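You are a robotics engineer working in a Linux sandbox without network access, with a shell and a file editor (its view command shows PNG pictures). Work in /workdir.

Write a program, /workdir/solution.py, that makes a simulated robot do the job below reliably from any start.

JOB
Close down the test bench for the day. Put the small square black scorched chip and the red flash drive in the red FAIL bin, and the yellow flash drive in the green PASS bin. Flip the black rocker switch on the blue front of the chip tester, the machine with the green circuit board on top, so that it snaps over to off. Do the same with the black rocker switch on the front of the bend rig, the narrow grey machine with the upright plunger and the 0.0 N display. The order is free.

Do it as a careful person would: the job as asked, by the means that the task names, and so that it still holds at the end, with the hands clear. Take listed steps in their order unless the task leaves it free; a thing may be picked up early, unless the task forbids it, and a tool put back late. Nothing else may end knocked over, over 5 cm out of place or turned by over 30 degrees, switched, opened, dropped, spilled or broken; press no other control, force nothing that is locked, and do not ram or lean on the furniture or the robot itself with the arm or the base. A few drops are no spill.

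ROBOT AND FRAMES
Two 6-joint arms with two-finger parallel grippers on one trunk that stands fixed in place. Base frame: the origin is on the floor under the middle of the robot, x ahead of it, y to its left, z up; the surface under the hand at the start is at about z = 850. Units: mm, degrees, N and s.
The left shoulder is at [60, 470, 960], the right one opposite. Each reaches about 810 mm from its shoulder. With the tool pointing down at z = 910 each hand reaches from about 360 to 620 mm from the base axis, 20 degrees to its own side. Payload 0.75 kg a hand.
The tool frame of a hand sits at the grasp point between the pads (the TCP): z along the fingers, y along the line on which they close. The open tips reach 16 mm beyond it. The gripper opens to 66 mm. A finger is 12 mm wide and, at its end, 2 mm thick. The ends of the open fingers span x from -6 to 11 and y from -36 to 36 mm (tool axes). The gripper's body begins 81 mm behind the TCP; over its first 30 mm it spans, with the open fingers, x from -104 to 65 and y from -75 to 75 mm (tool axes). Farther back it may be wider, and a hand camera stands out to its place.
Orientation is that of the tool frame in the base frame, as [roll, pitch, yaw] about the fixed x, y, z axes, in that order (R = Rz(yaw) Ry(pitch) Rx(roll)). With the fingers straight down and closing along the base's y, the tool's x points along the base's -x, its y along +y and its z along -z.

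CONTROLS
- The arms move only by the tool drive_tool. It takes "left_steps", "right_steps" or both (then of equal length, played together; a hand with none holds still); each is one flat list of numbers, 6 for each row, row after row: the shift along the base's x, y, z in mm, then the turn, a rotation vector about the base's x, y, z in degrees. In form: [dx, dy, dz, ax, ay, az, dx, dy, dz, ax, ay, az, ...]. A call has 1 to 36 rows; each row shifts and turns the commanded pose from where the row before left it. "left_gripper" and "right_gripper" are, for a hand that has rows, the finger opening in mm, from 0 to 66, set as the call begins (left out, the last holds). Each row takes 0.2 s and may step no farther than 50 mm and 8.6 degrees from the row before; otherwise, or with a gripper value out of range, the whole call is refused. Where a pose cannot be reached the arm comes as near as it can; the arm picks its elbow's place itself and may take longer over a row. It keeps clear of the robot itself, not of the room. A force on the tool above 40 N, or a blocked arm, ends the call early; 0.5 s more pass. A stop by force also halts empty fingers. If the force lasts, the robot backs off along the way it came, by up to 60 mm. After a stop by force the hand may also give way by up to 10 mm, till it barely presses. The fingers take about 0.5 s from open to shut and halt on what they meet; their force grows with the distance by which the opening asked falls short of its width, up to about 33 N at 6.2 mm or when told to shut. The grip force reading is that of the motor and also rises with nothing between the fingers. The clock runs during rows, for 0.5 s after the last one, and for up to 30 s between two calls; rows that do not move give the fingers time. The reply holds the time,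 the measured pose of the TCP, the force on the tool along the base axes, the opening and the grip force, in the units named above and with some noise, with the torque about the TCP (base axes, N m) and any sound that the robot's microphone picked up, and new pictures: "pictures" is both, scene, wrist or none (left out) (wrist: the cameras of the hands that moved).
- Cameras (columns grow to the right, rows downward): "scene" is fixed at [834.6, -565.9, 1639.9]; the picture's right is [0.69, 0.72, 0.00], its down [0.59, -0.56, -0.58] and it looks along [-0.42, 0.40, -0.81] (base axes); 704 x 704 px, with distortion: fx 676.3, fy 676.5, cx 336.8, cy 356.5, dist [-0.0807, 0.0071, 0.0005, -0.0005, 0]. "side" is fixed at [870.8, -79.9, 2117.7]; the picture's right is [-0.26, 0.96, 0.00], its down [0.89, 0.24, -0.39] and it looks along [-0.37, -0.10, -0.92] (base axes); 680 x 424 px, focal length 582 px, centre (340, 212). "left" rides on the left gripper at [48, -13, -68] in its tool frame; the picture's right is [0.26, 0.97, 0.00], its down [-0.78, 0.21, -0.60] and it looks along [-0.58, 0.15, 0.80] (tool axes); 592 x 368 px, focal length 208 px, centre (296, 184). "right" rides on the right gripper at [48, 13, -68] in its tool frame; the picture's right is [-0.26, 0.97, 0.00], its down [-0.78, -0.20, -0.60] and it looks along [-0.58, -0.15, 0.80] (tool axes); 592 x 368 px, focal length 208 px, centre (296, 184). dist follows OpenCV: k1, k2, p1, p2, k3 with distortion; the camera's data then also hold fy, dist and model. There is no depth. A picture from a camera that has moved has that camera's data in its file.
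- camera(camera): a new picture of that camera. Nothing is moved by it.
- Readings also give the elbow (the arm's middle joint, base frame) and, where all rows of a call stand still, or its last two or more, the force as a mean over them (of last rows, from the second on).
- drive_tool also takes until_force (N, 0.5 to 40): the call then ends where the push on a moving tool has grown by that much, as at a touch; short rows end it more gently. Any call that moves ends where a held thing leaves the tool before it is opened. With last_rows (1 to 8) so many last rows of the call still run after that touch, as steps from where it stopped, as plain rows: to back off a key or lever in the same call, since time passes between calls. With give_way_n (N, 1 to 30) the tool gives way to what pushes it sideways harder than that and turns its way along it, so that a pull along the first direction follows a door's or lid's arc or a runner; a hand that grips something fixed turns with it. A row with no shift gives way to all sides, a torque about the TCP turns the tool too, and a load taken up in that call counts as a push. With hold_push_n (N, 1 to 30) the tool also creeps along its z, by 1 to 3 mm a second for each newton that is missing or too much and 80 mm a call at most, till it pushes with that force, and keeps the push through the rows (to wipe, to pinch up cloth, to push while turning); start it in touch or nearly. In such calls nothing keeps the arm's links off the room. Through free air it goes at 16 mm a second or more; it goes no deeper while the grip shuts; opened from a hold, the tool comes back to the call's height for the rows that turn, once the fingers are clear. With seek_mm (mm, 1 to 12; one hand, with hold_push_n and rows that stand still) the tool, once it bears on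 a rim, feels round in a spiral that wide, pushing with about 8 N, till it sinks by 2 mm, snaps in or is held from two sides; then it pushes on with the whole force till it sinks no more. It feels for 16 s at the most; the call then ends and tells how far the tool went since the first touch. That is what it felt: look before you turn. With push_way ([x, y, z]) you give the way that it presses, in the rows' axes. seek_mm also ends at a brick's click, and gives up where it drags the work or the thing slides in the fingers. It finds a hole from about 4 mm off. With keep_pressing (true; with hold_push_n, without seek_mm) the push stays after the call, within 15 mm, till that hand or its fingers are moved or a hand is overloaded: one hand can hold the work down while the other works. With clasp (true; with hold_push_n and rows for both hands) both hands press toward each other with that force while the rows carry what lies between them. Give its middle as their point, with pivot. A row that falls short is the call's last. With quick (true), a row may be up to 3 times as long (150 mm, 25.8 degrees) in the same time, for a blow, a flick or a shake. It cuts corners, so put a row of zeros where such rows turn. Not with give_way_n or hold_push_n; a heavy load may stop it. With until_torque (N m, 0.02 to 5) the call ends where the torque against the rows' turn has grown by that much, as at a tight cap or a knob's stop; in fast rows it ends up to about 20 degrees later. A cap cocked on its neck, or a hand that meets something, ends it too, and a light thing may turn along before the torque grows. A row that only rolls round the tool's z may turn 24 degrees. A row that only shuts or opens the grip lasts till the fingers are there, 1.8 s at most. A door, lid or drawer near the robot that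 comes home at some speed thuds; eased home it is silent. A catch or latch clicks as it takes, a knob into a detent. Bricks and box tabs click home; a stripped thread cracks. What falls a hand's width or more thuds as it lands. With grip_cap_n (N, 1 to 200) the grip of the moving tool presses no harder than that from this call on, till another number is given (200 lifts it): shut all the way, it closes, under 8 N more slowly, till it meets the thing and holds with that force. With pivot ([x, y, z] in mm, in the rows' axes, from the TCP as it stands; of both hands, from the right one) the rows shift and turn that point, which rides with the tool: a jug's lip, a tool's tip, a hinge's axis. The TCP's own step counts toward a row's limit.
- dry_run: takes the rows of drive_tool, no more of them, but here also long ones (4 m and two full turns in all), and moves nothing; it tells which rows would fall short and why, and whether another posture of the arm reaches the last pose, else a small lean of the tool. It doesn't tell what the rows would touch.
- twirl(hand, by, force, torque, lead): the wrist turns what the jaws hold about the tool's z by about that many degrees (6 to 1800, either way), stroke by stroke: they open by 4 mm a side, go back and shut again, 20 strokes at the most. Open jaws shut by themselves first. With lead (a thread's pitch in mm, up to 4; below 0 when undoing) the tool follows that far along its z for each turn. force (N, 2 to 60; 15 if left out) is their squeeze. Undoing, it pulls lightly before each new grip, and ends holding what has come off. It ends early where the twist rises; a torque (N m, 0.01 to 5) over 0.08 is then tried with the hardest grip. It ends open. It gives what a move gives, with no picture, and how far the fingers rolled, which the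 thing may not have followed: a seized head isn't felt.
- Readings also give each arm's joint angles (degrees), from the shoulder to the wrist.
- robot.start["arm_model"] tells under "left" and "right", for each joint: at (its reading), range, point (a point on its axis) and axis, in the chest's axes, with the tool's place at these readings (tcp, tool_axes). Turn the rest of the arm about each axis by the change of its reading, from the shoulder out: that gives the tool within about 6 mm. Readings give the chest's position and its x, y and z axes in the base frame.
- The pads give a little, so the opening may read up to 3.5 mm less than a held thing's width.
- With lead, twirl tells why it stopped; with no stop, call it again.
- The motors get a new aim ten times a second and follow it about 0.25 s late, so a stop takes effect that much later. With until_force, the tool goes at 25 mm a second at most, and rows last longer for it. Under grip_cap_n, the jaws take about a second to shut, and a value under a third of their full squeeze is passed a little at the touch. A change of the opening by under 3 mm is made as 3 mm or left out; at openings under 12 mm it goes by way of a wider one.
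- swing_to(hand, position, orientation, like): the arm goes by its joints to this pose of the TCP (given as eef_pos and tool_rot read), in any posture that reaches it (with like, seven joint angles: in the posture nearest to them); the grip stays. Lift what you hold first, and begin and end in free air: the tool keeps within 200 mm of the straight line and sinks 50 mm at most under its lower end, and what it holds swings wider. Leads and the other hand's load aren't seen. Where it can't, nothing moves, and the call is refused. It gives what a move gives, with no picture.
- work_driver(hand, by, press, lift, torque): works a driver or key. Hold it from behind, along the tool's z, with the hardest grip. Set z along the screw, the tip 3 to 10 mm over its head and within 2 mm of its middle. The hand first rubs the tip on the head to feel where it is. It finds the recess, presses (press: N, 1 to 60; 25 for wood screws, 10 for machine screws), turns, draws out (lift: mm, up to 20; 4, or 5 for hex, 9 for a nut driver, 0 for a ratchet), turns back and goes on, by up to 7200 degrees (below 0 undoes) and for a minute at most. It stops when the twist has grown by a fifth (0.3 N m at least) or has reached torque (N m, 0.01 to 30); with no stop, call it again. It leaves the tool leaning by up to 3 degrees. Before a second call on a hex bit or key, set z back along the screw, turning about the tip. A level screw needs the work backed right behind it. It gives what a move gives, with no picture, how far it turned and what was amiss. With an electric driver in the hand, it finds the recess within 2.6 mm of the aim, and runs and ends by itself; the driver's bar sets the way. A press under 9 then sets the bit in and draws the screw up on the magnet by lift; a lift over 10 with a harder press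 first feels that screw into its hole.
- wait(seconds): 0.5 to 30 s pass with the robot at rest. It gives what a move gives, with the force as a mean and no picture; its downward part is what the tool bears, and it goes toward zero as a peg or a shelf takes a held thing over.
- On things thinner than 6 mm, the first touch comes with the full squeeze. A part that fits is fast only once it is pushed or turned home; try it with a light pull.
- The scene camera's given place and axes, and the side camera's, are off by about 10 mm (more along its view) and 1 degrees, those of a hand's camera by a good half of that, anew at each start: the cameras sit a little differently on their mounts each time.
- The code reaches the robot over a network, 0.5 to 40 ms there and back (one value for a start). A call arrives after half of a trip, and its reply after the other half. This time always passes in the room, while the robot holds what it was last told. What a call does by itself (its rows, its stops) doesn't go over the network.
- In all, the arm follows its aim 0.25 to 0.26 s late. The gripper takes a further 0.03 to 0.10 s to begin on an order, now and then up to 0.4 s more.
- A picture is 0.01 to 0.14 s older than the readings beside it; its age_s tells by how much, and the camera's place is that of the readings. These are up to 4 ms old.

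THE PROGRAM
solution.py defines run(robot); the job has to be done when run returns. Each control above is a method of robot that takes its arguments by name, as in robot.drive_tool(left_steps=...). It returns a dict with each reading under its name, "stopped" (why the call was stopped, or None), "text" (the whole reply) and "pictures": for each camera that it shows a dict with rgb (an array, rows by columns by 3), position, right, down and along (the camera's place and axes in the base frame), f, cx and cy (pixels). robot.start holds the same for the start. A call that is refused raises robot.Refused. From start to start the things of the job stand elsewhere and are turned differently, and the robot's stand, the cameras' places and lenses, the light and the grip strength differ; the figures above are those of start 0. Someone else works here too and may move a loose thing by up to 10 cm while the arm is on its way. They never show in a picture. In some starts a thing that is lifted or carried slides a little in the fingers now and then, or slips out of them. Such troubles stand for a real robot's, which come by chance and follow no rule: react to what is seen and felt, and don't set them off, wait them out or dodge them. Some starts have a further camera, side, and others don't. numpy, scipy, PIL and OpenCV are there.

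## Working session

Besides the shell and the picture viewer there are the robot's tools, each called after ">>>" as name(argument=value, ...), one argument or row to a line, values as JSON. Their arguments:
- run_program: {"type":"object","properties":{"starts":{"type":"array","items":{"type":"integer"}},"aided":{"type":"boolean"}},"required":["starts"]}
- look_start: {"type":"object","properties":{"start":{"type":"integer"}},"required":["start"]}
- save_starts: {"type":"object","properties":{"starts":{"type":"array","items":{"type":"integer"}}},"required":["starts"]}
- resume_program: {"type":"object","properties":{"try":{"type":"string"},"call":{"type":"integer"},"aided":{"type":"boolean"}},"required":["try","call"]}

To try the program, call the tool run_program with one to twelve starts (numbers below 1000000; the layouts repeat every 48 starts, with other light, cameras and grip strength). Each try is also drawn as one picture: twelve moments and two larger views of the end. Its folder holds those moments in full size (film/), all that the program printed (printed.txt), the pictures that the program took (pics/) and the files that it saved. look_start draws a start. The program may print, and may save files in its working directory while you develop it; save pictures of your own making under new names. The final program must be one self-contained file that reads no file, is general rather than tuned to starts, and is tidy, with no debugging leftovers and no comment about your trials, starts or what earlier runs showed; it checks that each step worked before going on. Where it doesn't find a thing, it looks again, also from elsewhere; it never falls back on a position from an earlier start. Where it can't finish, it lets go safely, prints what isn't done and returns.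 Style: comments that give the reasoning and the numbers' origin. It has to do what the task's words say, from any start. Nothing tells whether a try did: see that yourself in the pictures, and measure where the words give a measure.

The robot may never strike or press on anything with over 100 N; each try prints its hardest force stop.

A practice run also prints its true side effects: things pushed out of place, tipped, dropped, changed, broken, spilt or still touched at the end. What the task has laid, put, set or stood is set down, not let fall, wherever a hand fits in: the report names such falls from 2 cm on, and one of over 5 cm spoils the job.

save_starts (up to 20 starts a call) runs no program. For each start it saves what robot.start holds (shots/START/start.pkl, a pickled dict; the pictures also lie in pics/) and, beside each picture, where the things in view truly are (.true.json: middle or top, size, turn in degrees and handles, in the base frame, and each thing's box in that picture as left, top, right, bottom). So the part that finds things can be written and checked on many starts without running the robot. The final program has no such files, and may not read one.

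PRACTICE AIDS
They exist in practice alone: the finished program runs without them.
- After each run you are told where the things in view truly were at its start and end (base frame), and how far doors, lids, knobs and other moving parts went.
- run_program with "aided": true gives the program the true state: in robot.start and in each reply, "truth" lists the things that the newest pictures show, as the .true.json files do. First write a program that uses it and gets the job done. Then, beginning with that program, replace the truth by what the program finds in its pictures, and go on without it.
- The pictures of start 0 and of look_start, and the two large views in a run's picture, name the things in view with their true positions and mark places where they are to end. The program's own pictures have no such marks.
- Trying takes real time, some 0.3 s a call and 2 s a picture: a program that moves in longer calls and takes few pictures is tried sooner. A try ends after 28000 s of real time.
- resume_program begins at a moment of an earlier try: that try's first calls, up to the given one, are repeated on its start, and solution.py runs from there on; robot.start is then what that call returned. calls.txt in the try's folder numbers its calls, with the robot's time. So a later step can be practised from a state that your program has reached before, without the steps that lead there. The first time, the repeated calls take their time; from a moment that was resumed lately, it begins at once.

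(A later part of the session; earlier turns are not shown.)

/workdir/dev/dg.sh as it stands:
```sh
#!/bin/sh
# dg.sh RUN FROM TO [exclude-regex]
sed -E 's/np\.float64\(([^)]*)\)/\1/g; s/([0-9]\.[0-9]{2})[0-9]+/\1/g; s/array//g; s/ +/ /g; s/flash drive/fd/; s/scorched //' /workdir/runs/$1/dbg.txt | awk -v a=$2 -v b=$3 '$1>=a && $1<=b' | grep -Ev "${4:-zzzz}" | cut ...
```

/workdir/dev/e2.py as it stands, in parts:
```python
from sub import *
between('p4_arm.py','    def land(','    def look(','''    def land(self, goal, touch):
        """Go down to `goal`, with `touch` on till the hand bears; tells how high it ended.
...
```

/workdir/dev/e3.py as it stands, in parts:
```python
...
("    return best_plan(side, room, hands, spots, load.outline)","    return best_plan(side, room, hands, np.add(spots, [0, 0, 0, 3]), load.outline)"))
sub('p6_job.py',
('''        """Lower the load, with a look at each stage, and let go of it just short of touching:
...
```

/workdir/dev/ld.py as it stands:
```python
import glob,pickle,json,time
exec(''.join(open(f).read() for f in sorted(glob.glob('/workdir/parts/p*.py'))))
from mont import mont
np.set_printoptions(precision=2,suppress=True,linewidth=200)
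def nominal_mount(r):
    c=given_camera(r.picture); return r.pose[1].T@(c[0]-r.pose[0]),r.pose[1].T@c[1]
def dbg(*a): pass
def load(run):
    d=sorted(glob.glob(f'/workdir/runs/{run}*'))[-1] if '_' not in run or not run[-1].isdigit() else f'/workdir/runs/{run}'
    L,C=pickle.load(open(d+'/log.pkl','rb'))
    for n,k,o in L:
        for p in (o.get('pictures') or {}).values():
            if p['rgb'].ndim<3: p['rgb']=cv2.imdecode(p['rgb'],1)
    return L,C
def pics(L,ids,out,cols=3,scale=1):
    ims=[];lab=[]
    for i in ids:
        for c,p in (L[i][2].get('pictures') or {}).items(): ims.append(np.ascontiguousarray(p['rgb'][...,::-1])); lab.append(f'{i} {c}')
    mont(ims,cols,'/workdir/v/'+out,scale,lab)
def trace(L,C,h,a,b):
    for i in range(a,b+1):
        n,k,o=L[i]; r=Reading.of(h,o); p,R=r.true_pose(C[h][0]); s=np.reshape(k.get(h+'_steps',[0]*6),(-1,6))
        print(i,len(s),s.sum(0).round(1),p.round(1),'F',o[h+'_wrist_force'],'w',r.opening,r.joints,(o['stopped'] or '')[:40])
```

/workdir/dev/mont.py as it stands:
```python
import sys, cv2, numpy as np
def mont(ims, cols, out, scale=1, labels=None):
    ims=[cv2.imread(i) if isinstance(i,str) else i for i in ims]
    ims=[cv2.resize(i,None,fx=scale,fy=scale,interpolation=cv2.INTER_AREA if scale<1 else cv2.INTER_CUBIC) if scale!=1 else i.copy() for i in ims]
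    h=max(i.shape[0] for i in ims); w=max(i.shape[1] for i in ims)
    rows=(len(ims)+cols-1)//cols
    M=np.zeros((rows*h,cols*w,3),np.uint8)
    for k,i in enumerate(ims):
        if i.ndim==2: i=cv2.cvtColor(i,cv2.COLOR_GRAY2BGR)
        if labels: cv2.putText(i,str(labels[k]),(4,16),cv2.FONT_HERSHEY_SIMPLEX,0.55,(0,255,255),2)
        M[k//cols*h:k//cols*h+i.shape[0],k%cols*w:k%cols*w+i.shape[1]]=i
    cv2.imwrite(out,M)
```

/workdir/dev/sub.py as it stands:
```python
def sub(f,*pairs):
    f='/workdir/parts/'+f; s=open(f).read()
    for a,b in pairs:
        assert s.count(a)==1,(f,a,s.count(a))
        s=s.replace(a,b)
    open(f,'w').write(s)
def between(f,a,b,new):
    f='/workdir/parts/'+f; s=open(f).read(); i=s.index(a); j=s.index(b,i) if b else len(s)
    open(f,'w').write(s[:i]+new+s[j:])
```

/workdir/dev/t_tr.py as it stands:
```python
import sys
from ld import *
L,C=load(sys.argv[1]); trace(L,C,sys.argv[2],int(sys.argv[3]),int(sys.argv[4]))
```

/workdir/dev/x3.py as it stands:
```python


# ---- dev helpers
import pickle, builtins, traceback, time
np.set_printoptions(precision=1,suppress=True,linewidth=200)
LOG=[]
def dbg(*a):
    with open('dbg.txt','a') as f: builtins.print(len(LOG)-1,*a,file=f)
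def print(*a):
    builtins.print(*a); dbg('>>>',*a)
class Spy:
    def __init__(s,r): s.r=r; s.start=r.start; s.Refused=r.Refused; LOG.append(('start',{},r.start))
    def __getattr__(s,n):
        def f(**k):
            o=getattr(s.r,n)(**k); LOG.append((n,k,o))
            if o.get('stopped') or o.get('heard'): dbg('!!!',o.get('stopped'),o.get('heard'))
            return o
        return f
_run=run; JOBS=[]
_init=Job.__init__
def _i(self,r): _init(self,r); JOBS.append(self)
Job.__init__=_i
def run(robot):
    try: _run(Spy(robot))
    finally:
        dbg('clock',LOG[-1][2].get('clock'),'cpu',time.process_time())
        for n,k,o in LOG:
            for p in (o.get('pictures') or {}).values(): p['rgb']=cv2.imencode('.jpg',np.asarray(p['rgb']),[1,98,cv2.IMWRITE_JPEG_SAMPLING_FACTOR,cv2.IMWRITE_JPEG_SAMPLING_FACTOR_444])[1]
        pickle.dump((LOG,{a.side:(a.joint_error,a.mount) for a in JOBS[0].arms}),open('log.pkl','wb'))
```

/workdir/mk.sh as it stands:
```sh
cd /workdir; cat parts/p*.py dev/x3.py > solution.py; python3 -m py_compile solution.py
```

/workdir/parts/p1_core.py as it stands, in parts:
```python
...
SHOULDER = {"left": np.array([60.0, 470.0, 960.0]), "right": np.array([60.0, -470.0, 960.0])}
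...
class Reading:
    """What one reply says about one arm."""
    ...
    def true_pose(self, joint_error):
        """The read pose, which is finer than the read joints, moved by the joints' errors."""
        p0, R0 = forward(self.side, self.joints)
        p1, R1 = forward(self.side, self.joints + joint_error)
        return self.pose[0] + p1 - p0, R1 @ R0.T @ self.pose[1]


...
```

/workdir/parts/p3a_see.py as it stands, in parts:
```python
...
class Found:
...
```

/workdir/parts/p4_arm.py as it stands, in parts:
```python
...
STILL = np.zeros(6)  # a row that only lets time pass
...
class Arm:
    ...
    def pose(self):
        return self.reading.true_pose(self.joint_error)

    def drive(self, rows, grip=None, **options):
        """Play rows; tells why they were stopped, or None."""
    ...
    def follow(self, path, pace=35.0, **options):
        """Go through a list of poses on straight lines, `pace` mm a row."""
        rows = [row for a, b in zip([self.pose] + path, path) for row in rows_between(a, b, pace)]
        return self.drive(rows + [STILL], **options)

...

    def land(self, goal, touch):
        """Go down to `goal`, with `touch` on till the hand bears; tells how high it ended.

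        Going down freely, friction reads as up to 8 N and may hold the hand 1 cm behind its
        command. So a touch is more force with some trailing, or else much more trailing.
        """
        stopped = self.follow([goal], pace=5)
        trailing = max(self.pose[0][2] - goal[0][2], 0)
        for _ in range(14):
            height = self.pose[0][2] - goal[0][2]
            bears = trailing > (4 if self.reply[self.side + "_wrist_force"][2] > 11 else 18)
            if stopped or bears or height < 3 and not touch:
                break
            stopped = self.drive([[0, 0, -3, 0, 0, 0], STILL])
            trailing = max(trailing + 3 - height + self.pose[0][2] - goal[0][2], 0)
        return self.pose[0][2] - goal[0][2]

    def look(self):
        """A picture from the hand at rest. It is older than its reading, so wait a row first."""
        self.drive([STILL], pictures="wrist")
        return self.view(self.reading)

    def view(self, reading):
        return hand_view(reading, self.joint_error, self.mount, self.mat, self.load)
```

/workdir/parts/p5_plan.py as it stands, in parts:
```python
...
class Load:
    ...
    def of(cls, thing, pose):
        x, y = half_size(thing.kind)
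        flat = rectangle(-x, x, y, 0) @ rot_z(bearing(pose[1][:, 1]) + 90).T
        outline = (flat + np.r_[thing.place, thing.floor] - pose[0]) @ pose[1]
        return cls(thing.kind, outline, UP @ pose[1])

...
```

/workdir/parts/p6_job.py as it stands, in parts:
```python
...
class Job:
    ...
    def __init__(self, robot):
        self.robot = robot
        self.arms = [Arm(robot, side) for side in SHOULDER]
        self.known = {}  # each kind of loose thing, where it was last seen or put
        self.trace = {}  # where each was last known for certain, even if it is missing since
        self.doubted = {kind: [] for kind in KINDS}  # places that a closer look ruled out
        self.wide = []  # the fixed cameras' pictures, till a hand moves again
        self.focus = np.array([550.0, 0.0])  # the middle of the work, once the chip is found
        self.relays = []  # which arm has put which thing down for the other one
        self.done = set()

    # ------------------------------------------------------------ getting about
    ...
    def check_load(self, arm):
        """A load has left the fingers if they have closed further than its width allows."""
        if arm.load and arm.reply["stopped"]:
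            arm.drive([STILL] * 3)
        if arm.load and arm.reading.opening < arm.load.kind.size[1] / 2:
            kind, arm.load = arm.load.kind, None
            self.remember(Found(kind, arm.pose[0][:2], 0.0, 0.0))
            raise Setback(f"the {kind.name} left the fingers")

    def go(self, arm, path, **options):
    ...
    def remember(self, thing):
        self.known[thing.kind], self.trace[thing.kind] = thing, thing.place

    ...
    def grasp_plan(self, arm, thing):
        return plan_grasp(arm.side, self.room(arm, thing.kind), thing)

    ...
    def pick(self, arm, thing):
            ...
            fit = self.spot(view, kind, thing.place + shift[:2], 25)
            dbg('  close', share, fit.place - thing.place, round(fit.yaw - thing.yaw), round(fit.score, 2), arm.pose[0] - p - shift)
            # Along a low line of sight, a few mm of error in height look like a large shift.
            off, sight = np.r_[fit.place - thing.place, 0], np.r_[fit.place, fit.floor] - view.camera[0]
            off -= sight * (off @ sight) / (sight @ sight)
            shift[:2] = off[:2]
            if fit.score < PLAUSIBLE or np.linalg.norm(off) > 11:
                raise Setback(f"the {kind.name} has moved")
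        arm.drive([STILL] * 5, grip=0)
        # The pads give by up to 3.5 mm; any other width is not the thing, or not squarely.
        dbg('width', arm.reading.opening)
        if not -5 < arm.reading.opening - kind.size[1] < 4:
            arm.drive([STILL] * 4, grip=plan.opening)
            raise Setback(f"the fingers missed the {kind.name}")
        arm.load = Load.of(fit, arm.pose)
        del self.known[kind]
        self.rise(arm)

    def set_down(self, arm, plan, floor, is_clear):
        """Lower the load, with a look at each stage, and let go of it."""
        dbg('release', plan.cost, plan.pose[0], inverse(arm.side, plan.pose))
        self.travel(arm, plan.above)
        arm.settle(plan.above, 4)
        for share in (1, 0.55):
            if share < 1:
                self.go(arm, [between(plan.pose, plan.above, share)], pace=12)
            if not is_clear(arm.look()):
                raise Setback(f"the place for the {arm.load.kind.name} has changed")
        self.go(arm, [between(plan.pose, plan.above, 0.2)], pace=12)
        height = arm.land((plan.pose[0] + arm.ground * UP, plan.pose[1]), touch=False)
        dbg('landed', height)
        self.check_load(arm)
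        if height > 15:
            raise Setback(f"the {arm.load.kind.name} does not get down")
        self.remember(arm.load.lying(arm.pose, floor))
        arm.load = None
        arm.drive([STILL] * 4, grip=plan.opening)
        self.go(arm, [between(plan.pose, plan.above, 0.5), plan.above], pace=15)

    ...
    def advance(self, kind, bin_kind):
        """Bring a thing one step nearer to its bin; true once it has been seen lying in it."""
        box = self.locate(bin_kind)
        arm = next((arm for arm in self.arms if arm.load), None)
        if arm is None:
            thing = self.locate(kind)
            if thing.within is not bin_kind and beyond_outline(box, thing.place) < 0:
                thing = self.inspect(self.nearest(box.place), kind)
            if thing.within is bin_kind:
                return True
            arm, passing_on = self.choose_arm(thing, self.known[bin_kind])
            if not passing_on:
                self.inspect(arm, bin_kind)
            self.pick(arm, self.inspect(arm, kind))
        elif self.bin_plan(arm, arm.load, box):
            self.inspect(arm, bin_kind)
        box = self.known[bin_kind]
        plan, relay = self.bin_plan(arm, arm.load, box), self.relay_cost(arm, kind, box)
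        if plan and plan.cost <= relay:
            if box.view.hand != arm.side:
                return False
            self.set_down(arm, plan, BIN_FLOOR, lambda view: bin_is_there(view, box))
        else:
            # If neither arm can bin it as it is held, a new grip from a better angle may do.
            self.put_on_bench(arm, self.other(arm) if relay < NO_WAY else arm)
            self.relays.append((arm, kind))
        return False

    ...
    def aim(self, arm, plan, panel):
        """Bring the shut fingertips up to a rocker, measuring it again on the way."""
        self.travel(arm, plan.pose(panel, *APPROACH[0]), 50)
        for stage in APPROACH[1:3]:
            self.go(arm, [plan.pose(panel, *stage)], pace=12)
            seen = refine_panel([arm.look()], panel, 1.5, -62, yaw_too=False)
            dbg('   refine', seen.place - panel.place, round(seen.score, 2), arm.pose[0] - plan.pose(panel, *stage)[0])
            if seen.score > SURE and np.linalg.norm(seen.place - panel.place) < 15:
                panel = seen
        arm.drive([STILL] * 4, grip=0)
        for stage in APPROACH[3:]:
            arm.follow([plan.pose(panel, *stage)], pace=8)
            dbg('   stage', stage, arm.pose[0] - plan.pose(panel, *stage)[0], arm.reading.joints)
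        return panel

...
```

View /workdir/runs/012_start5/held.png

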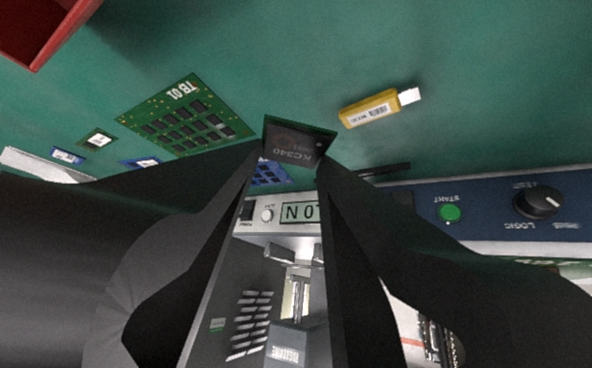

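```bash
cd /workdir/dev && sh dg.sh 011_start5 20 60; python3 t_tr.py 011_start5 left 28 48 | cut -c1-200; cat ../runs/011_start5/printed.txt | tail -20
```

```text
20 cal left 8 [ 44.5 -10.6 -63.8] [ 0. 0.5 0.1 2.5 -3. 3.1] 216
20 panel chip tester [730.5 136.3 886.1] 1.5 0.76
20 panel bend rig [739.5 -98.3 879.1] 1.5 0.79
22 see FAIL bin [393. 2.] 3 0.89 None
22 see red fd [456.5 133.4] 174 0.84 None
24 see chip [566.5 56.5] 52 0.81 None
24 see red fd [458.1 136.1] 174 0.84 None
24 see yellow fd [599.8 112. ] 104 0.64 None
24 grasp 68.12 [564.6 58. 867.9] 51.0 [-39.5 47.6 57.3 1. 45.1 -2. ]
27 close 1 [-0.8 1.8] 2 0.86 [ 1.7 -0.3 1.1]
29 close 0.45 [-2.5 3.2] 2 0.83 [-1.5 0.9 -0.7]
31 close 0.18 [-3.1 2.9] 2 0.85 [-0. -0.9 0.3]
38 landed -5.16
39 close 0 [-4.8 4.5] 2 0.77 [ 3.5 -2. -5.2]
40 width 26.0
42 release 53.58 [425.5 1. 878.5] [-56.6 39.9 68. 17.4 52.5 -4.5]
43 !!! stopped in row 6 (left hand): the held thing left the tool; the commanded pose is now the measured one None
44 >>> Setback: the chip left the fingers.
46 see FAIL bin [392.5 1.5] 3 0.81 None
46 see chip [426.2 25.2] 19 0.72 FAIL bin
46 see red fd [456. 133.2] 175 0.86 None
46 choice left 5.05 (19.12, 99.41)
48 see FAIL bin [394. 2.] 4 0.83 None
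48 see chip [427. 25.5] 19 0.71 FAIL bin
48 see red fd [456.7 133.5] 174 0.86 None
50 see PASS bin [509. 297.] 94 0.89 None
50 see red fd [456.7 136. ] 174 0.83 None
50 grasp 5.85 [459.2 135.7 866.6] 43.0 [-41. 35.9 74. 3.1 66. -36.2]
53 close 1 [-0.5 0.3] 0 0.9 [-1.4 1.2 -3.6]
55 close 0.45 [-1. 0.1] 0 0.88 [ 0.7 -2.9 4.7]
57 close 0.18 [-1.7 0.5] 0 0.84 [-0.3 0.3 -0.7]
28 5 [ 11.6  -8.9 -43.6   0.4   0.3   0.3] [551.9  69.  902. ] F [-16.5, 13.1, -0.1] w 51.1 [-39.4  41.1  61.8  -1.7  49.7  -4.9] 
29 1 [0. 0. 0. 0. 0. 0.] [551.9  69.  902. ] F [-16.6, 13.3, -0.3] w 51.1 [-39.4  41.1  61.8  -1.7  49.7  -4.9] 
30 3 [  7.5  -5.4 -20.2   0.1  -0.2   0. ] [559.3  62.8 882.1] F [-14.1, 12.5, 0.6] w 51.1 [-39.4  44.5  59.5  -1.7  48.5  -4.9] 
31 1 [0. 0. 0. 0. 0. 0.] [559.3  62.7 882.1] F [-14.9, 12.0, 0.8] w 51.1 [-39.4  44.5  59.5  -1.7  48.5  -4.9] 
32 5 [  4.3  -3.  -14.2   0.1  -0.1  -0. ] [563.3  60.8 866.1] F [-16.4, 14.6, 1.7] w 51.1 [-39.4  46.7  58.3  -1.4  47.6  -4.9] 
33 2 [ 0.  0. -3.  0.  0.  0.] [564.3  59.8 866.3] F [-6.4, 5.1, 3.7] w 51.1 [-39.4  46.8  58.3  -1.4  47.1  -4.9] 
34 2 [ 0.  0. -3.  0.  0.  0.] [564.7  59.4 864.4] F [-4.1, 3.2, 3.8] w 51.1 [-39.4  47.   58.3  -1.4  46.8  -4.9] 
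35 2 [ 0.  0. -3.  0.  0.  0.] [565.4  58.9 863.2] F [2.8, -3.1, 4.1] w 51.1 [-39.4  47.1  58.4  -1.4  46.3  -4.9] 
36 2 [ 0.  0. -3.  0.  0.  0.] [566.1  58.4 862.8] F [2.5, -2.2, 8.8] w 51.1 [-39.4  47.2  58.4  -1.3  46.   -4.9] 
37 2 [ 0.  0. -3.  0.  0.  0.] [566.7  58.  863. ] F [1.3, -1.1, 9.5] w 51.1 [-39.4  47.2  58.5  -1.3  45.6  -4.9] 
38 2 [ 0.  0. -3.  0.  0.  0.] [567.2  57.7 862.7] F [4.6, -4.4, 14.4] w 50.8 [-39.4  47.2  58.7  -1.2  45.2  -4.9] 
39 1 [0. 0. 0. 0. 0. 0.] [567.2  57.7 862.7] F [4.5, -5.4, 13.8] w 50.8 [-39.4  47.2  58.7  -1.2  45.2  -4.9] 
40 5 [0. 0. 0. 0. 0. 0.] [571.3  61.7 862.8] F [-3.2, 5.6, 7.0] w 26.0 [-39.   47.1  58.9  -0.8  44.6  -5.1] 
41 7 [-28.5  21.3  82.1   0.    0.    0. ] [540.2  81.2 910.3] F [17.9, -14.1, -3.4] w 26.0 [-39.4  37.7  65.8  -0.7  50.6  -5.5] 
42 4 [-10.6   7.9  35.    0.    0.    0. ] [530.7  88.4 947.1] F [17.1, -12.7, -1.4] w 26.0 [-39.5  33.3  66.4  -0.7  54.4  -5.6] 
43 6 [-126.1  -78.8    1.3   15.9   -5.1  -18.9] [401.5   5.7 959. ] F [-1.0, 2.7, -0.5] w 0.0 [-58.4  30.9  67.2  13.3  63.8  -6.2] stopped in row 6 (left hand): the held t
44 3 [0. 0. 0. 0. 0. 0.] [401.5   5.7 959. ] F [-0.8, 1.6, -1.0] w 0.0 [-58.4  30.9  67.2  13.3  63.8  -6.2] 
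45 7 [-55.6  75.5 132.4   0.6  18.1   5.4] [ 351.5   78.5 1079.1] F [0.7, -0.9, -7.8] w 65.5 [-53.6  20.9  57.3  -1.9  95.9  -5. ] 
46 1 [0. 0. 0. 0. 0. 0.] [ 351.2   78.4 1079.8] F [0.1, -0.9, -7.8] w 65.5 [-53.6  20.9  57.1  -2.   95.9  -5. ] 
47 2 [-13.   -0.4  11.6  -1.3  -0.7  -3.1] [ 339.2   78.  1095.1] F [12.7, -16.0, 6.8] w 65.5 [-54.5  18.5  58.   -2.6  95.8  -3.2] 
48 1 [0. 0. 0. 0. 0. 0.] [ 339.    77.8 1095.1] F [8.5, -11.0, 3.0] w 65.5 [-54.6  18.5  58.   -2.6  95.8  -3.1] 
Setback: the scorched chip left the fingers.
The bench is closed down.
```

```bash
cd /workdir/dev && cat > t_land.py <<'E'
import sys,re
from ld import *
for run in sys.argv[1:]:
    L,C=load(run)
    lines_=open(f'/workdir/runs/{run}/dbg.txt').read().split('\n')
    for n,l in enumerate(lines_):
        if ' landed ' in l and 'close 0 ' in ''.join(lines_[n+1:n+3]):
            e=int(l.split()[0]); h='left' if 'left_steps' in L[e][1] else 'right'
            a=e
            while 'pictures' not in L[a][1]: a-=1
            zs=[Reading.of(h,L[i][2]).true_pose(C[h][0])[0] for i in range(a+1,e+3)]
            g=zs[-3][2]-float(l.split()[2])
            r=np.linalg.norm((zs[0]-SHOULDER[h])[:2])
            print(run[-7:],h[0],int(r),' '.join(f"{z[2]-g:.1f}/{L[i][2][h+'_wrist_force'][2]:.0f}{'!' if L[i][2]['stopped'] else ''}" for z,i in zip(zs,range(a+1,e+3)) if i!=e+1),'|F|',int(np.linalg.norm(L[e][2][h+'_wrist_force'])),int(np.linalg.norm(L[e+2][2][h+'_wrist_force'])),'w',L[e+2][2][h+'_grip_width'])
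E
python3 t_land.py $(cd ../runs; ls -d 011_* 010_start{1,3,4,9} 009_*) 2>&1 | cut -c1-190
```

```text
start22 l 674 0.1/-1 -2.8/1 -3.7/5 -5.6/3 -6.7/11 -6.7/5 -6.9/6 |F| 5 14 w 25.9
start22 r 534 -1.2/6 -3.2/7 -5.1/9 -5.1/15 -5.1/11 -5.3/7 |F| 12 8 w 25.9
start22 l 404 -0.1/5 -2.5/6 -3.6/14 -3.5/18 -3.6/11 -3.6/7 |F| 11 7 w 17.8
start22 l 460 -0.8/5 -4.5/5 -4.4/14 -4.4/19 -4.4/9 -4.9/8 |F| 9 8 w 17.9
start30 r 590 -2.5/3 -2.7/8 -2.9/15 -2.7/4 -2.6/3 |F| 15 11 w 25.9
start30 r 528 8.2/6 5.0/4 2.2/6 -1.0/6 0.0/-2 0.9/0 |F| 19 7 w 17.9
start30 r 616 -1.4/2 -1.7/2 -1.6/6 -1.6/3 -1.6/5 |F| 3 8 w 17.9
start30 l 552 4.7/6 -0.1/5 -1.7/6 -4.0/6 -5.4/12 -5.4/7 -5.6/4 |F| 13 4 w 18.1
_start6 r 597 -0.3/6 -3.1/5 -3.3/13 -3.2/16 -3.1/8 -3.1/1 |F| 9 24 w 26.0
_start6 r 425 -0.9/6 -2.7/11 -2.8/18 -2.8/22 -2.7/12 -2.7/5 |F| 12 9 w 17.8
_start6 r 548 0.0/6 -3.1/5 -3.2/14 -3.5/17 -3.4/14 -3.4/5 |F| 18 19 w 17.8
_start1 r 591 -0.3/6 -1.9/12 -1.9/14 -1.9/16 -1.8/6 -1.8/3 |F| 13 17 w 25.8
_start1 r 467 1.0/6 -1.6/9 -1.8/16 -1.5/19 -1.5/9 -1.5/10 |F| 9 10 w 18.0
_start1 l 498 0.3/4 -1.9/5 -2.8/11 -2.8/16 -2.8/10 -2.7/7 |F| 9 8 w 18.0
_start1 r 637 0.5/-1 0.3/12 0.3/15 0.3/-2 0.3/-0 |F| 29 30 w 18.0
_start1 r 371 -0.6/5 -1.6/10 -1.9/16 -1.9/24 -1.7/10 -1.6/9 |F| 10 9 w 18.0
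_start3 l 621 1.0/1 -0.9/2 -1.4/5 -1.3/6 -1.6/-1 -0.5/-2 |F| 30 31 w 0.0
_start3 l 625 1.2/2 -0.7/1 -3.0/4 -3.9/5 -3.8/7 -3.9/1 -3.8/4 |F| 15 13 w 25.9
_start3 r 496 -0.3/6 -3.1/6 -3.1/12 -3.1/16 -3.1/11 -3.1/8 |F| 11 7 w 25.9
_start3 r 642 -1.0/-1 -3.3/2 -3.4/3 -3.1/8 -3.0/1 -3.1/8 |F| 17 22 w 18.0
_start3 l 440 -0.9/6 -2.8/8 -2.8/14 -2.8/22 -2.8/9 -3.2/8 |F| 11 9 w 18.0
_start4 l 630 1.0/3 -1.6/3 -3.1/5 -3.2/7 -3.3/2 -2.6/0 |F| 9 18 w 24.3
_start4 l 447 0.4/6 -2.7/5 -3.2/9 -3.2/14 -3.2/8 -3.3/3 |F| 9 12 w 17.9
_start4 l 577 0.7/5 -1.5/5 -3.7/5 -4.0/14 -3.9/16 -4.0/3 -3.9/4 |F| 5 5 w 17.9
_start9 l 566 -2.1/1 -2.1/5 -2.1/10 -2.2/3 -2.0/3 |F| 21 14 w 25.8
_start9 l 416 0.2/7 -1.3/9 -1.3/15 -1.3/22 -1.4/12 -1.2/9 |F| 12 11 w 17.7
_start9 l 570 0.6/7 -2.4/6 -2.4/13 -2.4/15 -2.5/6 -2.3/7 |F| 16 6 w 17.7
_start9 l 569 -2.0/4 -2.7/8 -2.7/12 -2.7/9 -2.7/7 |F| 9 6 w 17.7
_start9 l 473 0.4/6 -1.6/8 -1.8/14 -1.9/18 -1.8/9 -1.9/7 |F| 9 8 w 17.7
_start0 r 552 0.5/6 -1.7/8 -1.9/16 -1.6/15 |F| 25 24 w 25.8
_start0 r 287 -0.2/7 -0.7/18 -0.8/28 -0.4/-1! |F| 28 6 w 38.4
_start0 r 339 1.0/6 -0.7/13 -0.9/20 -0.5/6! |F| 20 5 w 20.1
_start0 r 463 1.6/6 -1.1/7 -1.2/15 -1.3/14 |F| 19 20 w 17.7
start21 r 556 -1.6/5 -1.9/13 -1.9/17 -1.6/13 |F| 23 13 w 25.8
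start21 r 385 1.2/6 -1.8/8 -1.8/14 -1.7/20 |F| 14 20 w 18.0
start21 r 531 0.5/6 -1.7/7 -1.9/15 -2.0/11 |F| 21 14 w 18.0
start28 r 552 15.6/5 13.1/5 10.9/6 7.8/6 4.6/6 1.7/6 -0.6/7 -0.7/12 -1.1/11 |F| 13 13 w 26.0
start28 r 455 -0.4/8 -0.5/12 -0.5/17 -0.5/20 |F| 17 21 w 17.9
start28 r 507 4.8/2 4.4/3 2.9/4 1.9/4 0.4/5 -0.5/9 -0.6/12 -1.0/12 |F| 14 14 w 17.9
start33 r 570 0.3/6 -1.7/9 -1.9/13 -1.9/12 |F| 16 16 w 26.0
start33 r 295 0.2/7 -0.8/15 -0.9/28 -0.7/-1! |F| 28 1 w 25.2
start33 r 291 -0.2/6 -0.9/14 -0.9/28 -0.4/-0! |F| 28 1 w 33.2
start33 r 291 0.3/8 -0.7/13 -0.8/26 -1.0/28 |F| 25 28 w 18.0
start33 r 619 -0.8/1 -0.5/4 -1.7/9 -1.9/13 -2.1/7 |F| 18 17 w 18.0
_start5 l 648 -1.8/2 -1.5/4 -3.4/4 -4.7/4 -5.0/9 -4.9/10 -5.2/14 -5.1/7 |F| 15 9 w 26.0
_start5 l 518 1.0/5 -1.6/6 -4.5/7 -4.7/13 -4.7/8 |F| 15 11 w 17.9
_start5 l 642 -3.5/-1 -5.2/2 -5.2/6 -5.2/8 -5.3/15 -5.1/14 |F| 22 23 w 17.9
_start8 r 576 0.5/6 -2.3/8 -2.3/9 -2.4/15 -2.3/13 |F| 16 12 w 25.8
_start8 r 440 0.5/6 -2.7/6 -2.8/14 -2.8/18 -2.8/19 |F| 19 19 w 17.8
_start8 r 510 -0.1/6 -2.4/6 -2.4/12 -2.4/17 -2.7/14 |F| 21 16 w 17.9
```

```bash
cd /workdir/dev && cat > /tmp/e.py <<'E'
from sub import *
between('p4_arm.py','    def land(self','    def look(self','''    def land(self, goal, touch):
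        """Go down to `goal`, with `touch` on till the hand bears; tells how high it ended.

        Going down freely, friction reads as up to 8 N and may hold the hand 1 cm behind its
        command. So a touch is more force with some trailing, or else much more trailing.
        Near its shoulder the arm is as stiff as 4 N a mm, and takes shorter steps.
        """
        step = np.interp(np.hypot(*(goal[0] - SHOULDER[self.side])[:2]), (300, 500), (1.5, 3))
        stopped = self.follow([goal], pace=5)
        trailing = max(self.pose[0][2] - goal[0][2], 0)
        for _ in range(16):
            height = self.pose[0][2] - goal[0][2]
            bears = trailing > (1 if self.reply[self.side + "_wrist_force"][2] > 11 else 18)
            if stopped or bears or height < 3 and not touch:
                break
            stopped = self.drive([[0, 0, -step, 0, 0, 0], STILL])
            trailing = max(trailing + step - height + self.pose[0][2] - goal[0][2], 0)
        return self.pose[0][2] - goal[0][2]

    def set_grip(self, opening):
        """Move the fingers; a stop by force halts them, so they may need telling again."""
        for _ in range(3):
            if not self.drive([STILL] * 4, grip=opening):
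                break

''')
sub('p6_job.py',
("        arm.drive([STILL] * 5, grip=0)\n        # The pads","        arm.set_grip(0)\n        # The pads"),
("            arm.drive([STILL] * 4, grip=plan.opening)\n            raise","            arm.set_grip(plan.opening)\n            raise"),
("        arm.load = None\n        arm.drive([STILL] * 4, grip=plan.opening)","        self.fallen.discard(arm.load.kind)\n        arm.load = None\n        arm.set_grip(plan.opening)"),
("        arm.drive([STILL] * 4, grip=0)\n        for stage","        arm.set_grip(0)\n        for stage"),
("            self.remember(Found(kind, arm.pose[0][:2], 0.0, 0.0))\n","            self.remember(Found(kind, arm.pose[0][:2], 0.0, 0.0))\n            self.fallen.add(kind)\n"),
("        self.done = set()\n","        self.fallen = set()  # what has slipped from the fingers and not been set down since\n        self.done = set()\n"),
("            if thing.within is bin_kind:\n                return True\n","""            # What fell into its bin has not been set down: that is done over, if a hand fits in.
            redo = kind in self.fallen and any(self.grasp_plan(arm, thing) for arm in self.arms)
            if thing.within is bin_kind and not redo:
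                return True
"""))
E
python3 /tmp/e.py 2>&1 || PYTHONPATH=. python3 /tmp/e.py; cd ..; sh mk.sh
```

```text
Traceback (most recent call last):
  File "/tmp/e.py", line 1, in <module>
    from sub import *
ModuleNotFoundError: No module named 'sub'
```

>>> run_program(
  starts=[5,10,11,12,13,14],
)

```text
start 5: the program ran to its end; ended at 304 s after 199 calls; force stops 0; side effects: none; picture: runs/013_start5/film.png
truly, at the start (base frame, mm): chip tester power switch middle [712.0, 127.0, 888.0], turned to 7.0 degrees (shut -7.0, open 7.0); bend rig power switch middle [719.0, -106.0, 883.0], turned to 7.0 degrees (shut -7.0, open 7.0); flash drive middle [449.0, 129.0, 855.0], turned -6.0 degrees; fail bin middle [378.0, -4.0, 875.0], turned -86.0 degrees; flash drive middle [585.0, 112.0, 855.0], turned 102.0 degrees; pass bin middle [495.0, 293.0, 875.0], turned 4.0 degrees; scorched chip middle [552.0, 48.0, 852.0], turned -127.0 degrees; test board middle [556.0, -75.0, 852.0], turned -85.0 degrees; flash module middle [540.0, -221.0, 851.0], turned -83.0 degrees; flash module middle [595.0, -214.0, 851.0], turned -94.0 degrees; memory card middle [547.0, -320.0, 852.0], turned -78.0 degrees
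truly, at the end (base frame, mm): chip tester power switch middle [712.0, 127.0, 888.0], turned to -7.0 degrees (shut -7.0, open 7.0); bend rig power switch middle [719.0, -106.0, 883.0], turned to -7.0 degrees (shut -7.0, open 7.0); flash drive middle [372.0, -14.0, 858.0], turned -52.0 degrees; fail bin middle [378.0, -4.0, 875.0], turned -86.0 degrees; flash drive middle [502.0, 299.0, 858.0], turned 144.0 degrees; pass bin middle [491.0, 296.0, 875.0], turned 5.0 degrees; scorched chip middle [414.0, -3.0, 855.0], turned -160.0 degrees; cleanroom wiper middle [562.0, -435.0, 853.0], its own corners [[504.0, -386.0, 851.0], [502.0, -392.0, 851.0], [507.0, -393.0, 852.0], [514.0, -389.0, 854.0]], 30% lying open; memory card middle [547.0, -320.0, 852.0], turned -78.0 degrees; log book middle [630.0, 498.0, 874.0], turned -87.0 degrees; solid-state drive middle [585.0, -594.0, 855.0], turned 4.0 degrees; log book middle [629.0, 498.0, 858.0], turned -86.0 degrees; flash module middle [540.0, -221.0, 851.0], turned -83.0 degrees; solid-state drive middle [588.0, -699.0, 855.0], turned 1.0 degrees; solvent dispenser middle [695.0, -576.0, 894.0], turned -88.0 degrees; desiccator door middle [763.0, -391.0, 1114.0], turned to 0.0 degrees (shut 0.0, open 105.0)
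truly, parts that move: chip tester power switch turns from -7 (shut) to 7 (open) degrees: 7 at the start, -7 to 7 on the way, -7 at the end; bend rig power switch turns from -7 (shut) to 7 (open) degrees: 7 at the start, -7 to 7 on the way, -7 at the end; chip tester test dial turns from -30 (shut) to 30 (open) degrees: -30 at the start, -30 to -30 on the way, -30 at the end; chip tester start button slides from 0 (shut) to 2 (open) mm: -0 at the start, -0 to -0 on the way, -0 at the end; bend rig zero button slides from 0 (shut) to 2 (open) mm: -0 at the start, -0 to -0 on the way, -0 at the end; chip tester socket lid turns from 0 (shut) to 105 (open) degrees: -0 at the start, -0 to -0 on the way, -0 at the end; test bench drives drawer slides from 0 (shut) to 380 (open) mm: 0 at the start, 0 to 0 on the way, 0 at the end; bend rig ram slides from 0 (shut) to 20 (open) mm: -0 at the start, -0 to -0 on the way, -0 at the end
Setback: the scorched chip left the fingers.
The bench is closed down.

start 10: the program ran to its end; ended at 245 s after 165 calls; force stops 0; side effects: none; picture: runs/013_start10/film.png
truly, at the start (base frame, mm): chip tester power switch middle [746.0, 363.0, 888.0], turned to 7.0 degrees (shut -7.0, open 7.0); bend rig power switch middle [735.0, 130.0, 883.0], turned to 7.0 degrees (shut -7.0, open 7.0); flash drive middle [352.0, 249.0, 855.0], turned 151.0 degrees; fail bin middle [420.0, 109.0, 875.0], turned 147.0 degrees; flash drive middle [587.0, 402.0, 855.0], turned -71.0 degrees; pass bin middle [457.0, 448.0, 875.0], turned -111.0 degrees; scorched chip middle [590.0, 313.0, 852.0], turned 10.0 degrees; flash module middle [542.0, 30.0, 851.0], turned -88.0 degrees; memory card middle [542.0, -70.0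, 852.0], turned -83.0 degrees; flash module middle [597.0, 32.0, 851.0], turned -99.0 degrees; test board middle [569.0, 174.0, 852.0], turned -90.0 degrees; cleanroom wiper middle [554.0, -186.0, 853.0], its own corners [[500.0, -133.0, 851.0], [497.0, -139.0, 851.0], [502.0, -140.0, 852.0], [509.0, -137.0, 854.0]], 30% lying open; test bench drives drawer middle [381.0, 403.0, 667.0], slid to 0.0 (shut 0.0, open 380.0); memory module middle [666.0, 4.0, 852.0], turned -91.0 degrees; test board middle [673.0, 164.0, 852.0], turned -97.0 degrees
truly, at the end (base frame, mm): chip tester power switch middle [746.0, 363.0, 888.0], turned to -7.0 degrees (shut -7.0, open 7.0); bend rig power switch middle [735.0, 130.0, 883.0], turned to -7.0 degrees (shut -7.0, open 7.0); flash drive middle [419.0, 123.0, 858.0], turned 150.0 degrees; fail bin middle [420.0, 109.0, 875.0], turned 147.0 degrees; flash drive middle [466.0, 444.0, 858.0], turned -19.0 degrees; pass bin middle [457.0, 448.0, 875.0], turned -111.0 degrees; scorched chip middle [401.0, 79.0, 855.0], turned 55.0 degrees; solid-state drive middle [554.0, -451.0, 855.0], turned -4.0 degrees; solid-state drive middle [549.0, -556.0, 855.0], turned -3.0 degrees; solid-state drive middle [559.0, -346.0, 855.0], turned -1.0 degrees; drive copier mode dial middle [622.0, -541.0, 891.0], turned to -60.0 degrees (shut -60.0, open 60.0); antistatic foam pad middle [525.0, -675.0, 863.0]; drive copier start button middle [627.0, -606.0, 896.0], slid to -0.0 (shut 0.0, open 2.0); drive copier stop button middle [625.0, -648.0, 896.0], slid to -0.0 (shut 0.0, open 2.0); solvent dispenser middle [670.0, -337.0, 894.0], turned -93.0 degrees; cleanroom wiper middle [554.0, -186.0, 853.0], its own corners [[500.0, -133.0,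 851.0], [497.0, -139.0, 851.0], [502.0, -140.0, 852.0], [509.0, -137.0, 854.0]], 30% lying open
truly, parts that move: chip tester power switch turns from -7 (shut) to 7 (open) degrees: 7 at the start, -7 to 7 on the way, -7 at the end; bend rig power switch turns from -7 (shut) to 7 (open) degrees: 7 at the start, -7 to 7 on the way, -7 at the end; test bench drives drawer slides from 0 (shut) to 380 (open) mm: 0 at the start, 0 to 0 on the way, 0 at the end; chip tester test dial turns from -30 (shut) to 30 (open) degrees: -30 at the start, -30 to -30 on the way, -30 at the end; chip tester start button slides from 0 (shut) to 2 (open) mm: -0 at the start, -0 to -0 on the way, -0 at the end; drive copier mode dial turns from -60 (shut) to 60 (open) degrees: -60 at the start, -60 to -60 on the way, -60 at the end; bend rig zero button slides from 0 (shut) to 2 (open) mm: -0 at the start, -0 to -0 on the way, -0 at the end; drive copier power switch turns from -7 (shut) to 7 (open) degrees: 7 at the start, 7 to 7 on the way, 7 at the end
Setback: the scorched chip has moved.
The bench is closed down.

start 11: the program ran to its end; ended at 236 s after 159 calls; force stops 0; side effects: none; picture: runs/013_start11/film.png
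truly, at the start (base frame, mm): chip tester power switch middle [726.0, -189.0, 888.0], turned to 7.0 degrees (shut -7.0, open 7.0); bend rig power switch middle [746.0, -421.0, 883.0], turned to 7.0 degrees (shut -7.0, open 7.0); flash drive middle [442.0, -208.0, 855.0], turned 110.0 degrees; fail bin middle [456.0, -438.0, 875.0], turned 15.0 degrees; flash drive middle [449.0, -289.0, 855.0], turned 136.0 degrees; pass bin middle [482.0, -62.0, 875.0], turned -63.0 degrees; scorched chip middle [601.0, -281.0, 852.0], turned -159.0 degrees; test board middle [586.0, -400.0, 852.0], turned -82.0 degrees; flash module middle [578.0, -546.0, 851.0], turned -80.0 degrees; flash module middle [633.0, -536.0, 851.0], turned -91.0 degrees; memory card middle [592.0, -645.0, 852.0], turned -75.0 degrees; log book middle [621.0, 176.0, 874.0], turned -83.0 degrees; test board middle [691.0, -396.0, 852.0], turned -89.0 degrees; log book middle [621.0, 176.0, 858.0], turned -82.0 degrees; chip tester test dial middle [710.0, -80.0, 894.0], turned to -30.0 degrees (shut -30.0, open 30.0); memory module middle [705.0, -555.0, 852.0], turned -83.0 degrees
truly, at the end (base frame, mm): chip tester power switch middle [726.0, -189.0, 888.0], turned to -7.0 degrees (shut -7.0, open 7.0); bend rig power switch middle [746.0, -421.0, 883.0], turned to -7.0 degrees (shut -7.0, open 7.0); flash drive middle [463.0, -435.0, 858.0], turned 17.0 degrees; fail bin middle [456.0, -438.0, 875.0], turned 15.0 degrees; flash drive middle [471.0, -67.0, 858.0], turned 29.0 degrees; pass bin middle [482.0, -62.0, 875.0], turned -63.0 degrees; scorched chip middle [469.0, -475.0, 855.0], turned -173.0 degrees; flash module middle [578.0, -546.0, 851.0], turned -80.0 degrees; test board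 middle [586.0, -400.0, 852.0], turned -82.0 degrees; flash module middle [633.0, -536.0, 851.0], turned -91.0 degrees; memory card middle [592.0, -645.0, 852.0], turned -75.0 degrees; test board middle [691.0, -396.0, 852.0], turned -89.0 degrees; memory module middle [705.0, -555.0, 852.0], turned -83.0 degrees; bend rig zero button middle [745.0, -380.0, 894.0], slid to -0.0 (shut 0.0, open 2.0); log book middle [621.0, 176.0, 874.0], turned -83.0 degrees; cleanroom wiper middle [609.0, -759.0, 853.0], its own corners [[548.0, -714.0, 851.0], [547.0, -720.0, 851.0], [552.0, -721.0, 852.0], [558.0, -716.0, 854.0]], 30% lying open
truly, parts that move: chip tester power switch turns from -7 (shut) to 7 (open) degrees: 7 at the start, -7 to 7 on the way, -7 at the end; bend rig power switch turns from -7 (shut) to 7 (open) degrees: 7 at the start, -7 to 7 on the way, -7 at the end; chip tester test dial turns from -30 (shut) to 30 (open) degrees: -30 at the start, -30 to -30 on the way, -30 at the end; bend rig zero button slides from 0 (shut) to 2 (open) mm: -0 at the start, -0 to -0 on the way, -0 at the end; bend rig ram slides from 0 (shut) to 20 (open) mm: -0 at the start, -0 to -0 on the way, -0 at the end; chip tester start button slides from 0 (shut) to 2 (open) mm: -0 at the start, -0 to -0 on the way, -0 at the end; desiccator door turns from 0 (shut) to 105 (open) degrees: 0 at the start, 0 to 0 on the way, 0 at the end; chip tester socket lid turns from 0 (shut) to 105 (open) degrees: -0 at the start, -0 to -0 on the way, -0 at the end
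The bench is closed down.

start 12: the program ran to its end; ended at 252 s after 169 calls; force stops 0; side effects: none; picture: runs/013_start12/film.png
truly, at the start (base frame, mm): chip tester power switch middle [761.0, -222.0, 888.0], turned to 7.0 degrees (shut -7.0, open 7.0); bend rig power switch middle [787.0, -454.0, 883.0], turned to 7.0 degrees (shut -7.0, open 7.0); flash drive middle [399.0, -294.0, 855.0], turned 11.0 degrees; fail bin middle [443.0, -476.0, 875.0], turned -71.0 degrees; flash drive middle [513.0, -302.0, 855.0], turned 86.0 degrees; pass bin middle [359.0, -31.0, 875.0], turned 109.0 degrees; scorched chip middle [571.0, -293.0, 852.0], turned -116.0 degrees; test board middle [581.0, -442.0, 852.0], turned -81.0 degrees; flash module middle [578.0, -588.0, 851.0], turned -79.0 degrees; flash module middle [632.0, -577.0, 851.0], turned -90.0 degrees; test board middle [686.0, -435.0, 852.0], turned -88.0 degrees; log book middle [648.0, 140.0, 874.0], turned -82.0 degrees; log book middle [647.0, 140.0, 858.0], turned -81.0 degrees; memory card middle [594.0, -687.0, 852.0], turned -74.0 degrees; plastic tweezers middle [704.0, -277.0, 854.0], turned -76.0 degrees
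truly, at the end (base frame, mm): chip tester power switch middle [761.0, -222.0, 888.0], turned to -7.0 degrees (shut -7.0, open 7.0); bend rig power switch middle [787.0, -454.0, 883.0], turned to -7.0 degrees (shut -7.0, open 7.0); flash drive middle [437.0, -483.0, 858.0], turned -46.0 degrees; fail bin middle [443.0, -476.0, 875.0], turned -71.0 degrees; flash drive middle [362.0, -22.0, 858.0], turned 85.0 degrees; pass bin middle [359.0, -31.0, 875.0], turned 109.0 degrees; scorched chip middle [468.0, -465.0, 855.0], turned -152.0 degrees; test board middle [581.0, -442.0, 852.0], turned -81.0 degrees; flash module middle [578.0, -588.0, 851.0], turned -79.0 degrees; flash module middle [632.0, -577.0, 851.0], turned -90.0 degrees; memory card middle [594.0, -687.0, 852.0], turned -74.0 degrees; test board middle [686.0, -435.0, 852.0], turned -88.0 degrees; memory module middle [704.0, -594.0, 852.0], turned -82.0 degrees; plastic tweezers middle [704.0, -277.0, 854.0], turned -76.0 degrees
truly, parts that move: chip tester power switch turns from -7 (shut) to 7 (open) degrees: 7 at the start, -7 to 7 on the way, -7 at the end; bend rig power switch turns from -7 (shut) to 7 (open) degrees: 7 at the start, -7 to 7 on the way, -7 at the end; bend rig zero button slides from 0 (shut) to 2 (open) mm: -0 at the start, -0 to -0 on the way, -0 at the end; chip tester start button slides from 0 (shut) to 2 (open) mm: -0 at the start, -0 to -0 on the way, -0 at the end; bend rig ram slides from 0 (shut) to 20 (open) mm: -0 at the start, -0 to -0 on the way, -0 at the end; chip tester test dial turns from -30 (shut) to 30 (open) degrees: -30 at the start, -30 to -30 on the way, -30 at the end; test bench drives drawer slides from 0 (shut) to 380 (open) mm: 0 at the start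, 0 to 0 on the way, 0 at the end; test bench modules drawer slides from 0 (shut) to 380 (open) mm: 0 at the start, 0 to 0 on the way, 0 at the end
Setback: the red flash drive has moved.
The bench is closed down.

start 13: the program ran to its end; ended at 237 s after 153 calls; force stops 0; side effects: none; picture: runs/013_start13/film.png
truly, at the start (base frame, mm): chip tester power switch middle [722.0, 406.0, 888.0], turned to 7.0 degrees (shut -7.0, open 7.0); bend rig power switch middle [731.0, 173.0, 883.0], turned to 7.0 degrees (shut -7.0, open 7.0); flash drive middle [361.0, 252.0, 855.0], turned -162.0 degrees; fail bin middle [391.0, 27.0, 875.0], turned 74.0 degrees; flash drive middle [546.0, 390.0, 855.0], turned 144.0 degrees; pass bin middle [344.0, 607.0, 875.0], turned -82.0 degrees; scorched chip middle [587.0, 333.0, 852.0], turned -134.0 degrees; solid-state drive middle [619.0, -422.0, 855.0], turned 1.0 degrees; solid-state drive middle [623.0, -527.0, 855.0], turned 2.0 degrees; antistatic foam pad middle [593.0, -648.0, 863.0]; drive copier mode dial middle [678.0, -506.0, 891.0], turned to -60.0 degrees (shut -60.0, open 60.0); solid-state drive middle [614.0, -317.0, 855.0], turned 4.0 degrees; drive copier start button middle [689.0, -570.0, 896.0], slid to -0.0 (shut 0.0, open 2.0); drive copier stop button middle [691.0, -612.0, 896.0], slid to -0.0 (shut 0.0, open 2.0); test board middle [578.0, 202.0, 852.0], turned -85.0 degrees; drive copier power switch middle [692.0, -685.0, 885.0], turned to 7.0 degrees (shut -7.0, open 7.0)
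truly, at the end (base frame, mm): chip tester power switch middle [722.0, 406.0, 888.0], turned to -7.0 degrees (shut -7.0, open 7.0); bend rig power switch middle [731.0, 173.0, 883.0], turned to -7.0 degrees (shut -7.0, open 7.0); flash drive middle [414.0, 26.0, 858.0], turned 97.0 degrees; fail bin middle [391.0, 27.0, 875.0], turned 74.0 degrees; flash drive middle [342.0, 599.0, 858.0], turned -110.0 degrees; pass bin middle [344.0, 607.0, 875.0], turned -82.0 degrees; scorched chip middle [358.0, 53.0, 855.0], turned 168.0 degrees; solid-state drive middle [619.0, -422.0, 855.0], turned 1.0 degrees; solid-state drive middle [623.0, -527.0, 855.0], turned 2.0 degrees; antistatic foam pad middle [593.0, -648.0, 863.0]; solid-state drive middle [614.0, -317.0, 855.0], turned 4.0 degrees; drive copier mode dial middle [678.0, -506.0, 891.0], turned to -60.0 degrees (shut -60.0, open 60.0); drive copier start button middle [689.0, -570.0, 896.0], slid to -0.0 (shut 0.0, open 2.0); drive copier stop button middle [691.0, -612.0, 896.0], slid to -0.0 (shut 0.0, open 2.0); chip tester test dial middle [711.0, 515.0, 894.0], turned to -30.0 degrees (shut -30.0, open 30.0); chip tester start button middle [722.0, 449.0, 899.0], slid to -0.0 (shut 0.0, open 2.0)
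truly, parts that move: chip tester power switch turns from -7 (shut) to 7 (open) degrees: 7 at the start, -7 to 7 on the way, -7 at the end; bend rig power switch turns from -7 (shut) to 7 (open) degrees: 7 at the start, -7 to 7 on the way, -7 at the end; drive copier mode dial turns from -60 (shut) to 60 (open) degrees: -60 at the start, -60 to -60 on the way, -60 at the end; drive copier start button slides from 0 (shut) to 2 (open) mm: -0 at the start, -0 to -0 on the way, -0 at the end; drive copier stop button slides from 0 (shut) to 2 (open) mm: -0 at the start, -0 to -0 on the way, -0 at the end; drive copier power switch turns from -7 (shut) to 7 (open) degrees: 7 at the start, 7 to 7 on the way, 7 at the end; chip tester test dial turns from -30 (shut) to 30 (open) degrees: -30 at the start, -30 to -30 on the way, -30 at the end; chip tester start button slides from 0 (shut) to 2 (open) mm: -0 at the start, -0 to -0 on the way, -0 at the end
The bench is closed down.

start 14: the program ran to its end; ended at 243 s after 154 calls; force stops 0; side effects: none; picture: runs/013_start14/film.png
truly, at the start (base frame, mm): chip tester power switch middle [705.0, 467.0, 888.0], turned to 7.0 degrees (shut -7.0, open 7.0); bend rig power switch middle [727.0, 235.0, 883.0], turned to 7.0 degrees (shut -7.0, open 7.0); flash drive middle [331.0, 301.0, 855.0], turned 4.0 degrees; fail bin middle [381.0, 117.0, 875.0], turned 6.0 degrees; flash drive middle [444.0, 311.0, 855.0], turned 147.0 degrees; pass bin middle [265.0, 611.0, 875.0], turned -67.0 degrees; scorched chip middle [515.0, 393.0, 852.0], turned 120.0 degrees; memory card middle [545.0, 8.0, 852.0], turned -75.0 degrees; flash module middle [531.0, 107.0, 851.0], turned -80.0 degrees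; flash module middle [585.0, 117.0, 851.0], turned -91.0 degrees; cleanroom wiper middle [591.0, -103.0, 853.0], its own corners [[530.0, -58.0, 851.0], [529.0, -64.0, 851.0], [534.0, -65.0, 852.0], [540.0, -61.0, 854.0]], 30% lying open; test board middle [537.0, 253.0, 852.0], turned -82.0 degrees; memory module middle [657.0, 99.0, 852.0], turned -83.0 degrees; plastic tweezers middle [663.0, 416.0, 854.0], turned -77.0 degrees; chip tester test dial middle [689.0, 576.0, 894.0], turned to -30.0 degrees (shut -30.0, open 30.0); chip tester start button middle [704.0, 511.0, 899.0], slid to -0.0 (shut 0.0, open 2.0)
truly, at the end (base frame, mm): chip tester power switch middle [705.0, 467.0, 888.0], turned to -7.0 degrees (shut -7.0, open 7.0); bend rig power switch middle [727.0, 235.0, 883.0], turned to -7.0 degrees (shut -7.0, open 7.0); flash drive middle [393.0, 93.0, 858.0], turned -3.0 degrees; fail bin middle [381.0, 117.0, 875.0], turned 6.0 degrees; flash drive middle [267.0, 605.0, 858.0], turned -70.0 degrees; pass bin middle [265.0, 611.0, 875.0], turned -67.0 degrees; scorched chip middle [381.0, 129.0, 855.0], turned 91.0 degrees; solid-state drive middle [619.0, -472.0, 855.0], turned 5.0 degrees; solid-state drive middle [609.0, -368.0, 855.0], turned 4.0 degrees; test board middle [537.0, 253.0, 852.0], turned -82.0 degrees; antistatic foam pad middle [630.0, -592.0, 863.0]; plastic tweezers middle [663.0, 416.0, 854.0], turned -77.0 degrees; solid-state drive middle [600.0, -263.0, 855.0], turned 7.0 degrees; chip tester start button middle [704.0, 511.0, 899.0], slid to -0.0 (shut 0.0, open 2.0); chip tester test dial middle [689.0, 576.0, 894.0], turned to -30.0 degrees (shut -30.0, open 30.0); test bench drives drawer middle [339.0, 456.0,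 667.0], slid to 0.0 (shut 0.0, open 380.0)
truly, parts that move: chip tester power switch turns from -7 (shut) to 7 (open) degrees: 7 at the start, -7 to 7 on the way, -7 at the end; bend rig power switch turns from -7 (shut) to 7 (open) degrees: 7 at the start, -7 to 7 on the way, -7 at the end; chip tester test dial turns from -30 (shut) to 30 (open) degrees: -30 at the start, -30 to -30 on the way, -30 at the end; chip tester start button slides from 0 (shut) to 2 (open) mm: -0 at the start, -0 to -0 on the way, -0 at the end; bend rig zero button slides from 0 (shut) to 2 (open) mm: -0 at the start, -0 to -0 on the way, -0 at the end; bend rig ram slides from 0 (shut) to 20 (open) mm: -0 at the start, -0 to -0 on the way, -0 at the end; chip tester socket lid turns from 0 (shut) to 105 (open) degrees: -0 at the start, -0 to -0 on the way, -0 at the end; drive copier mode dial turns from -60 (shut) to 60 (open) degrees: -60 at the start, -60 to -60 on the way, -60 at the end
The bench is closed down.
```

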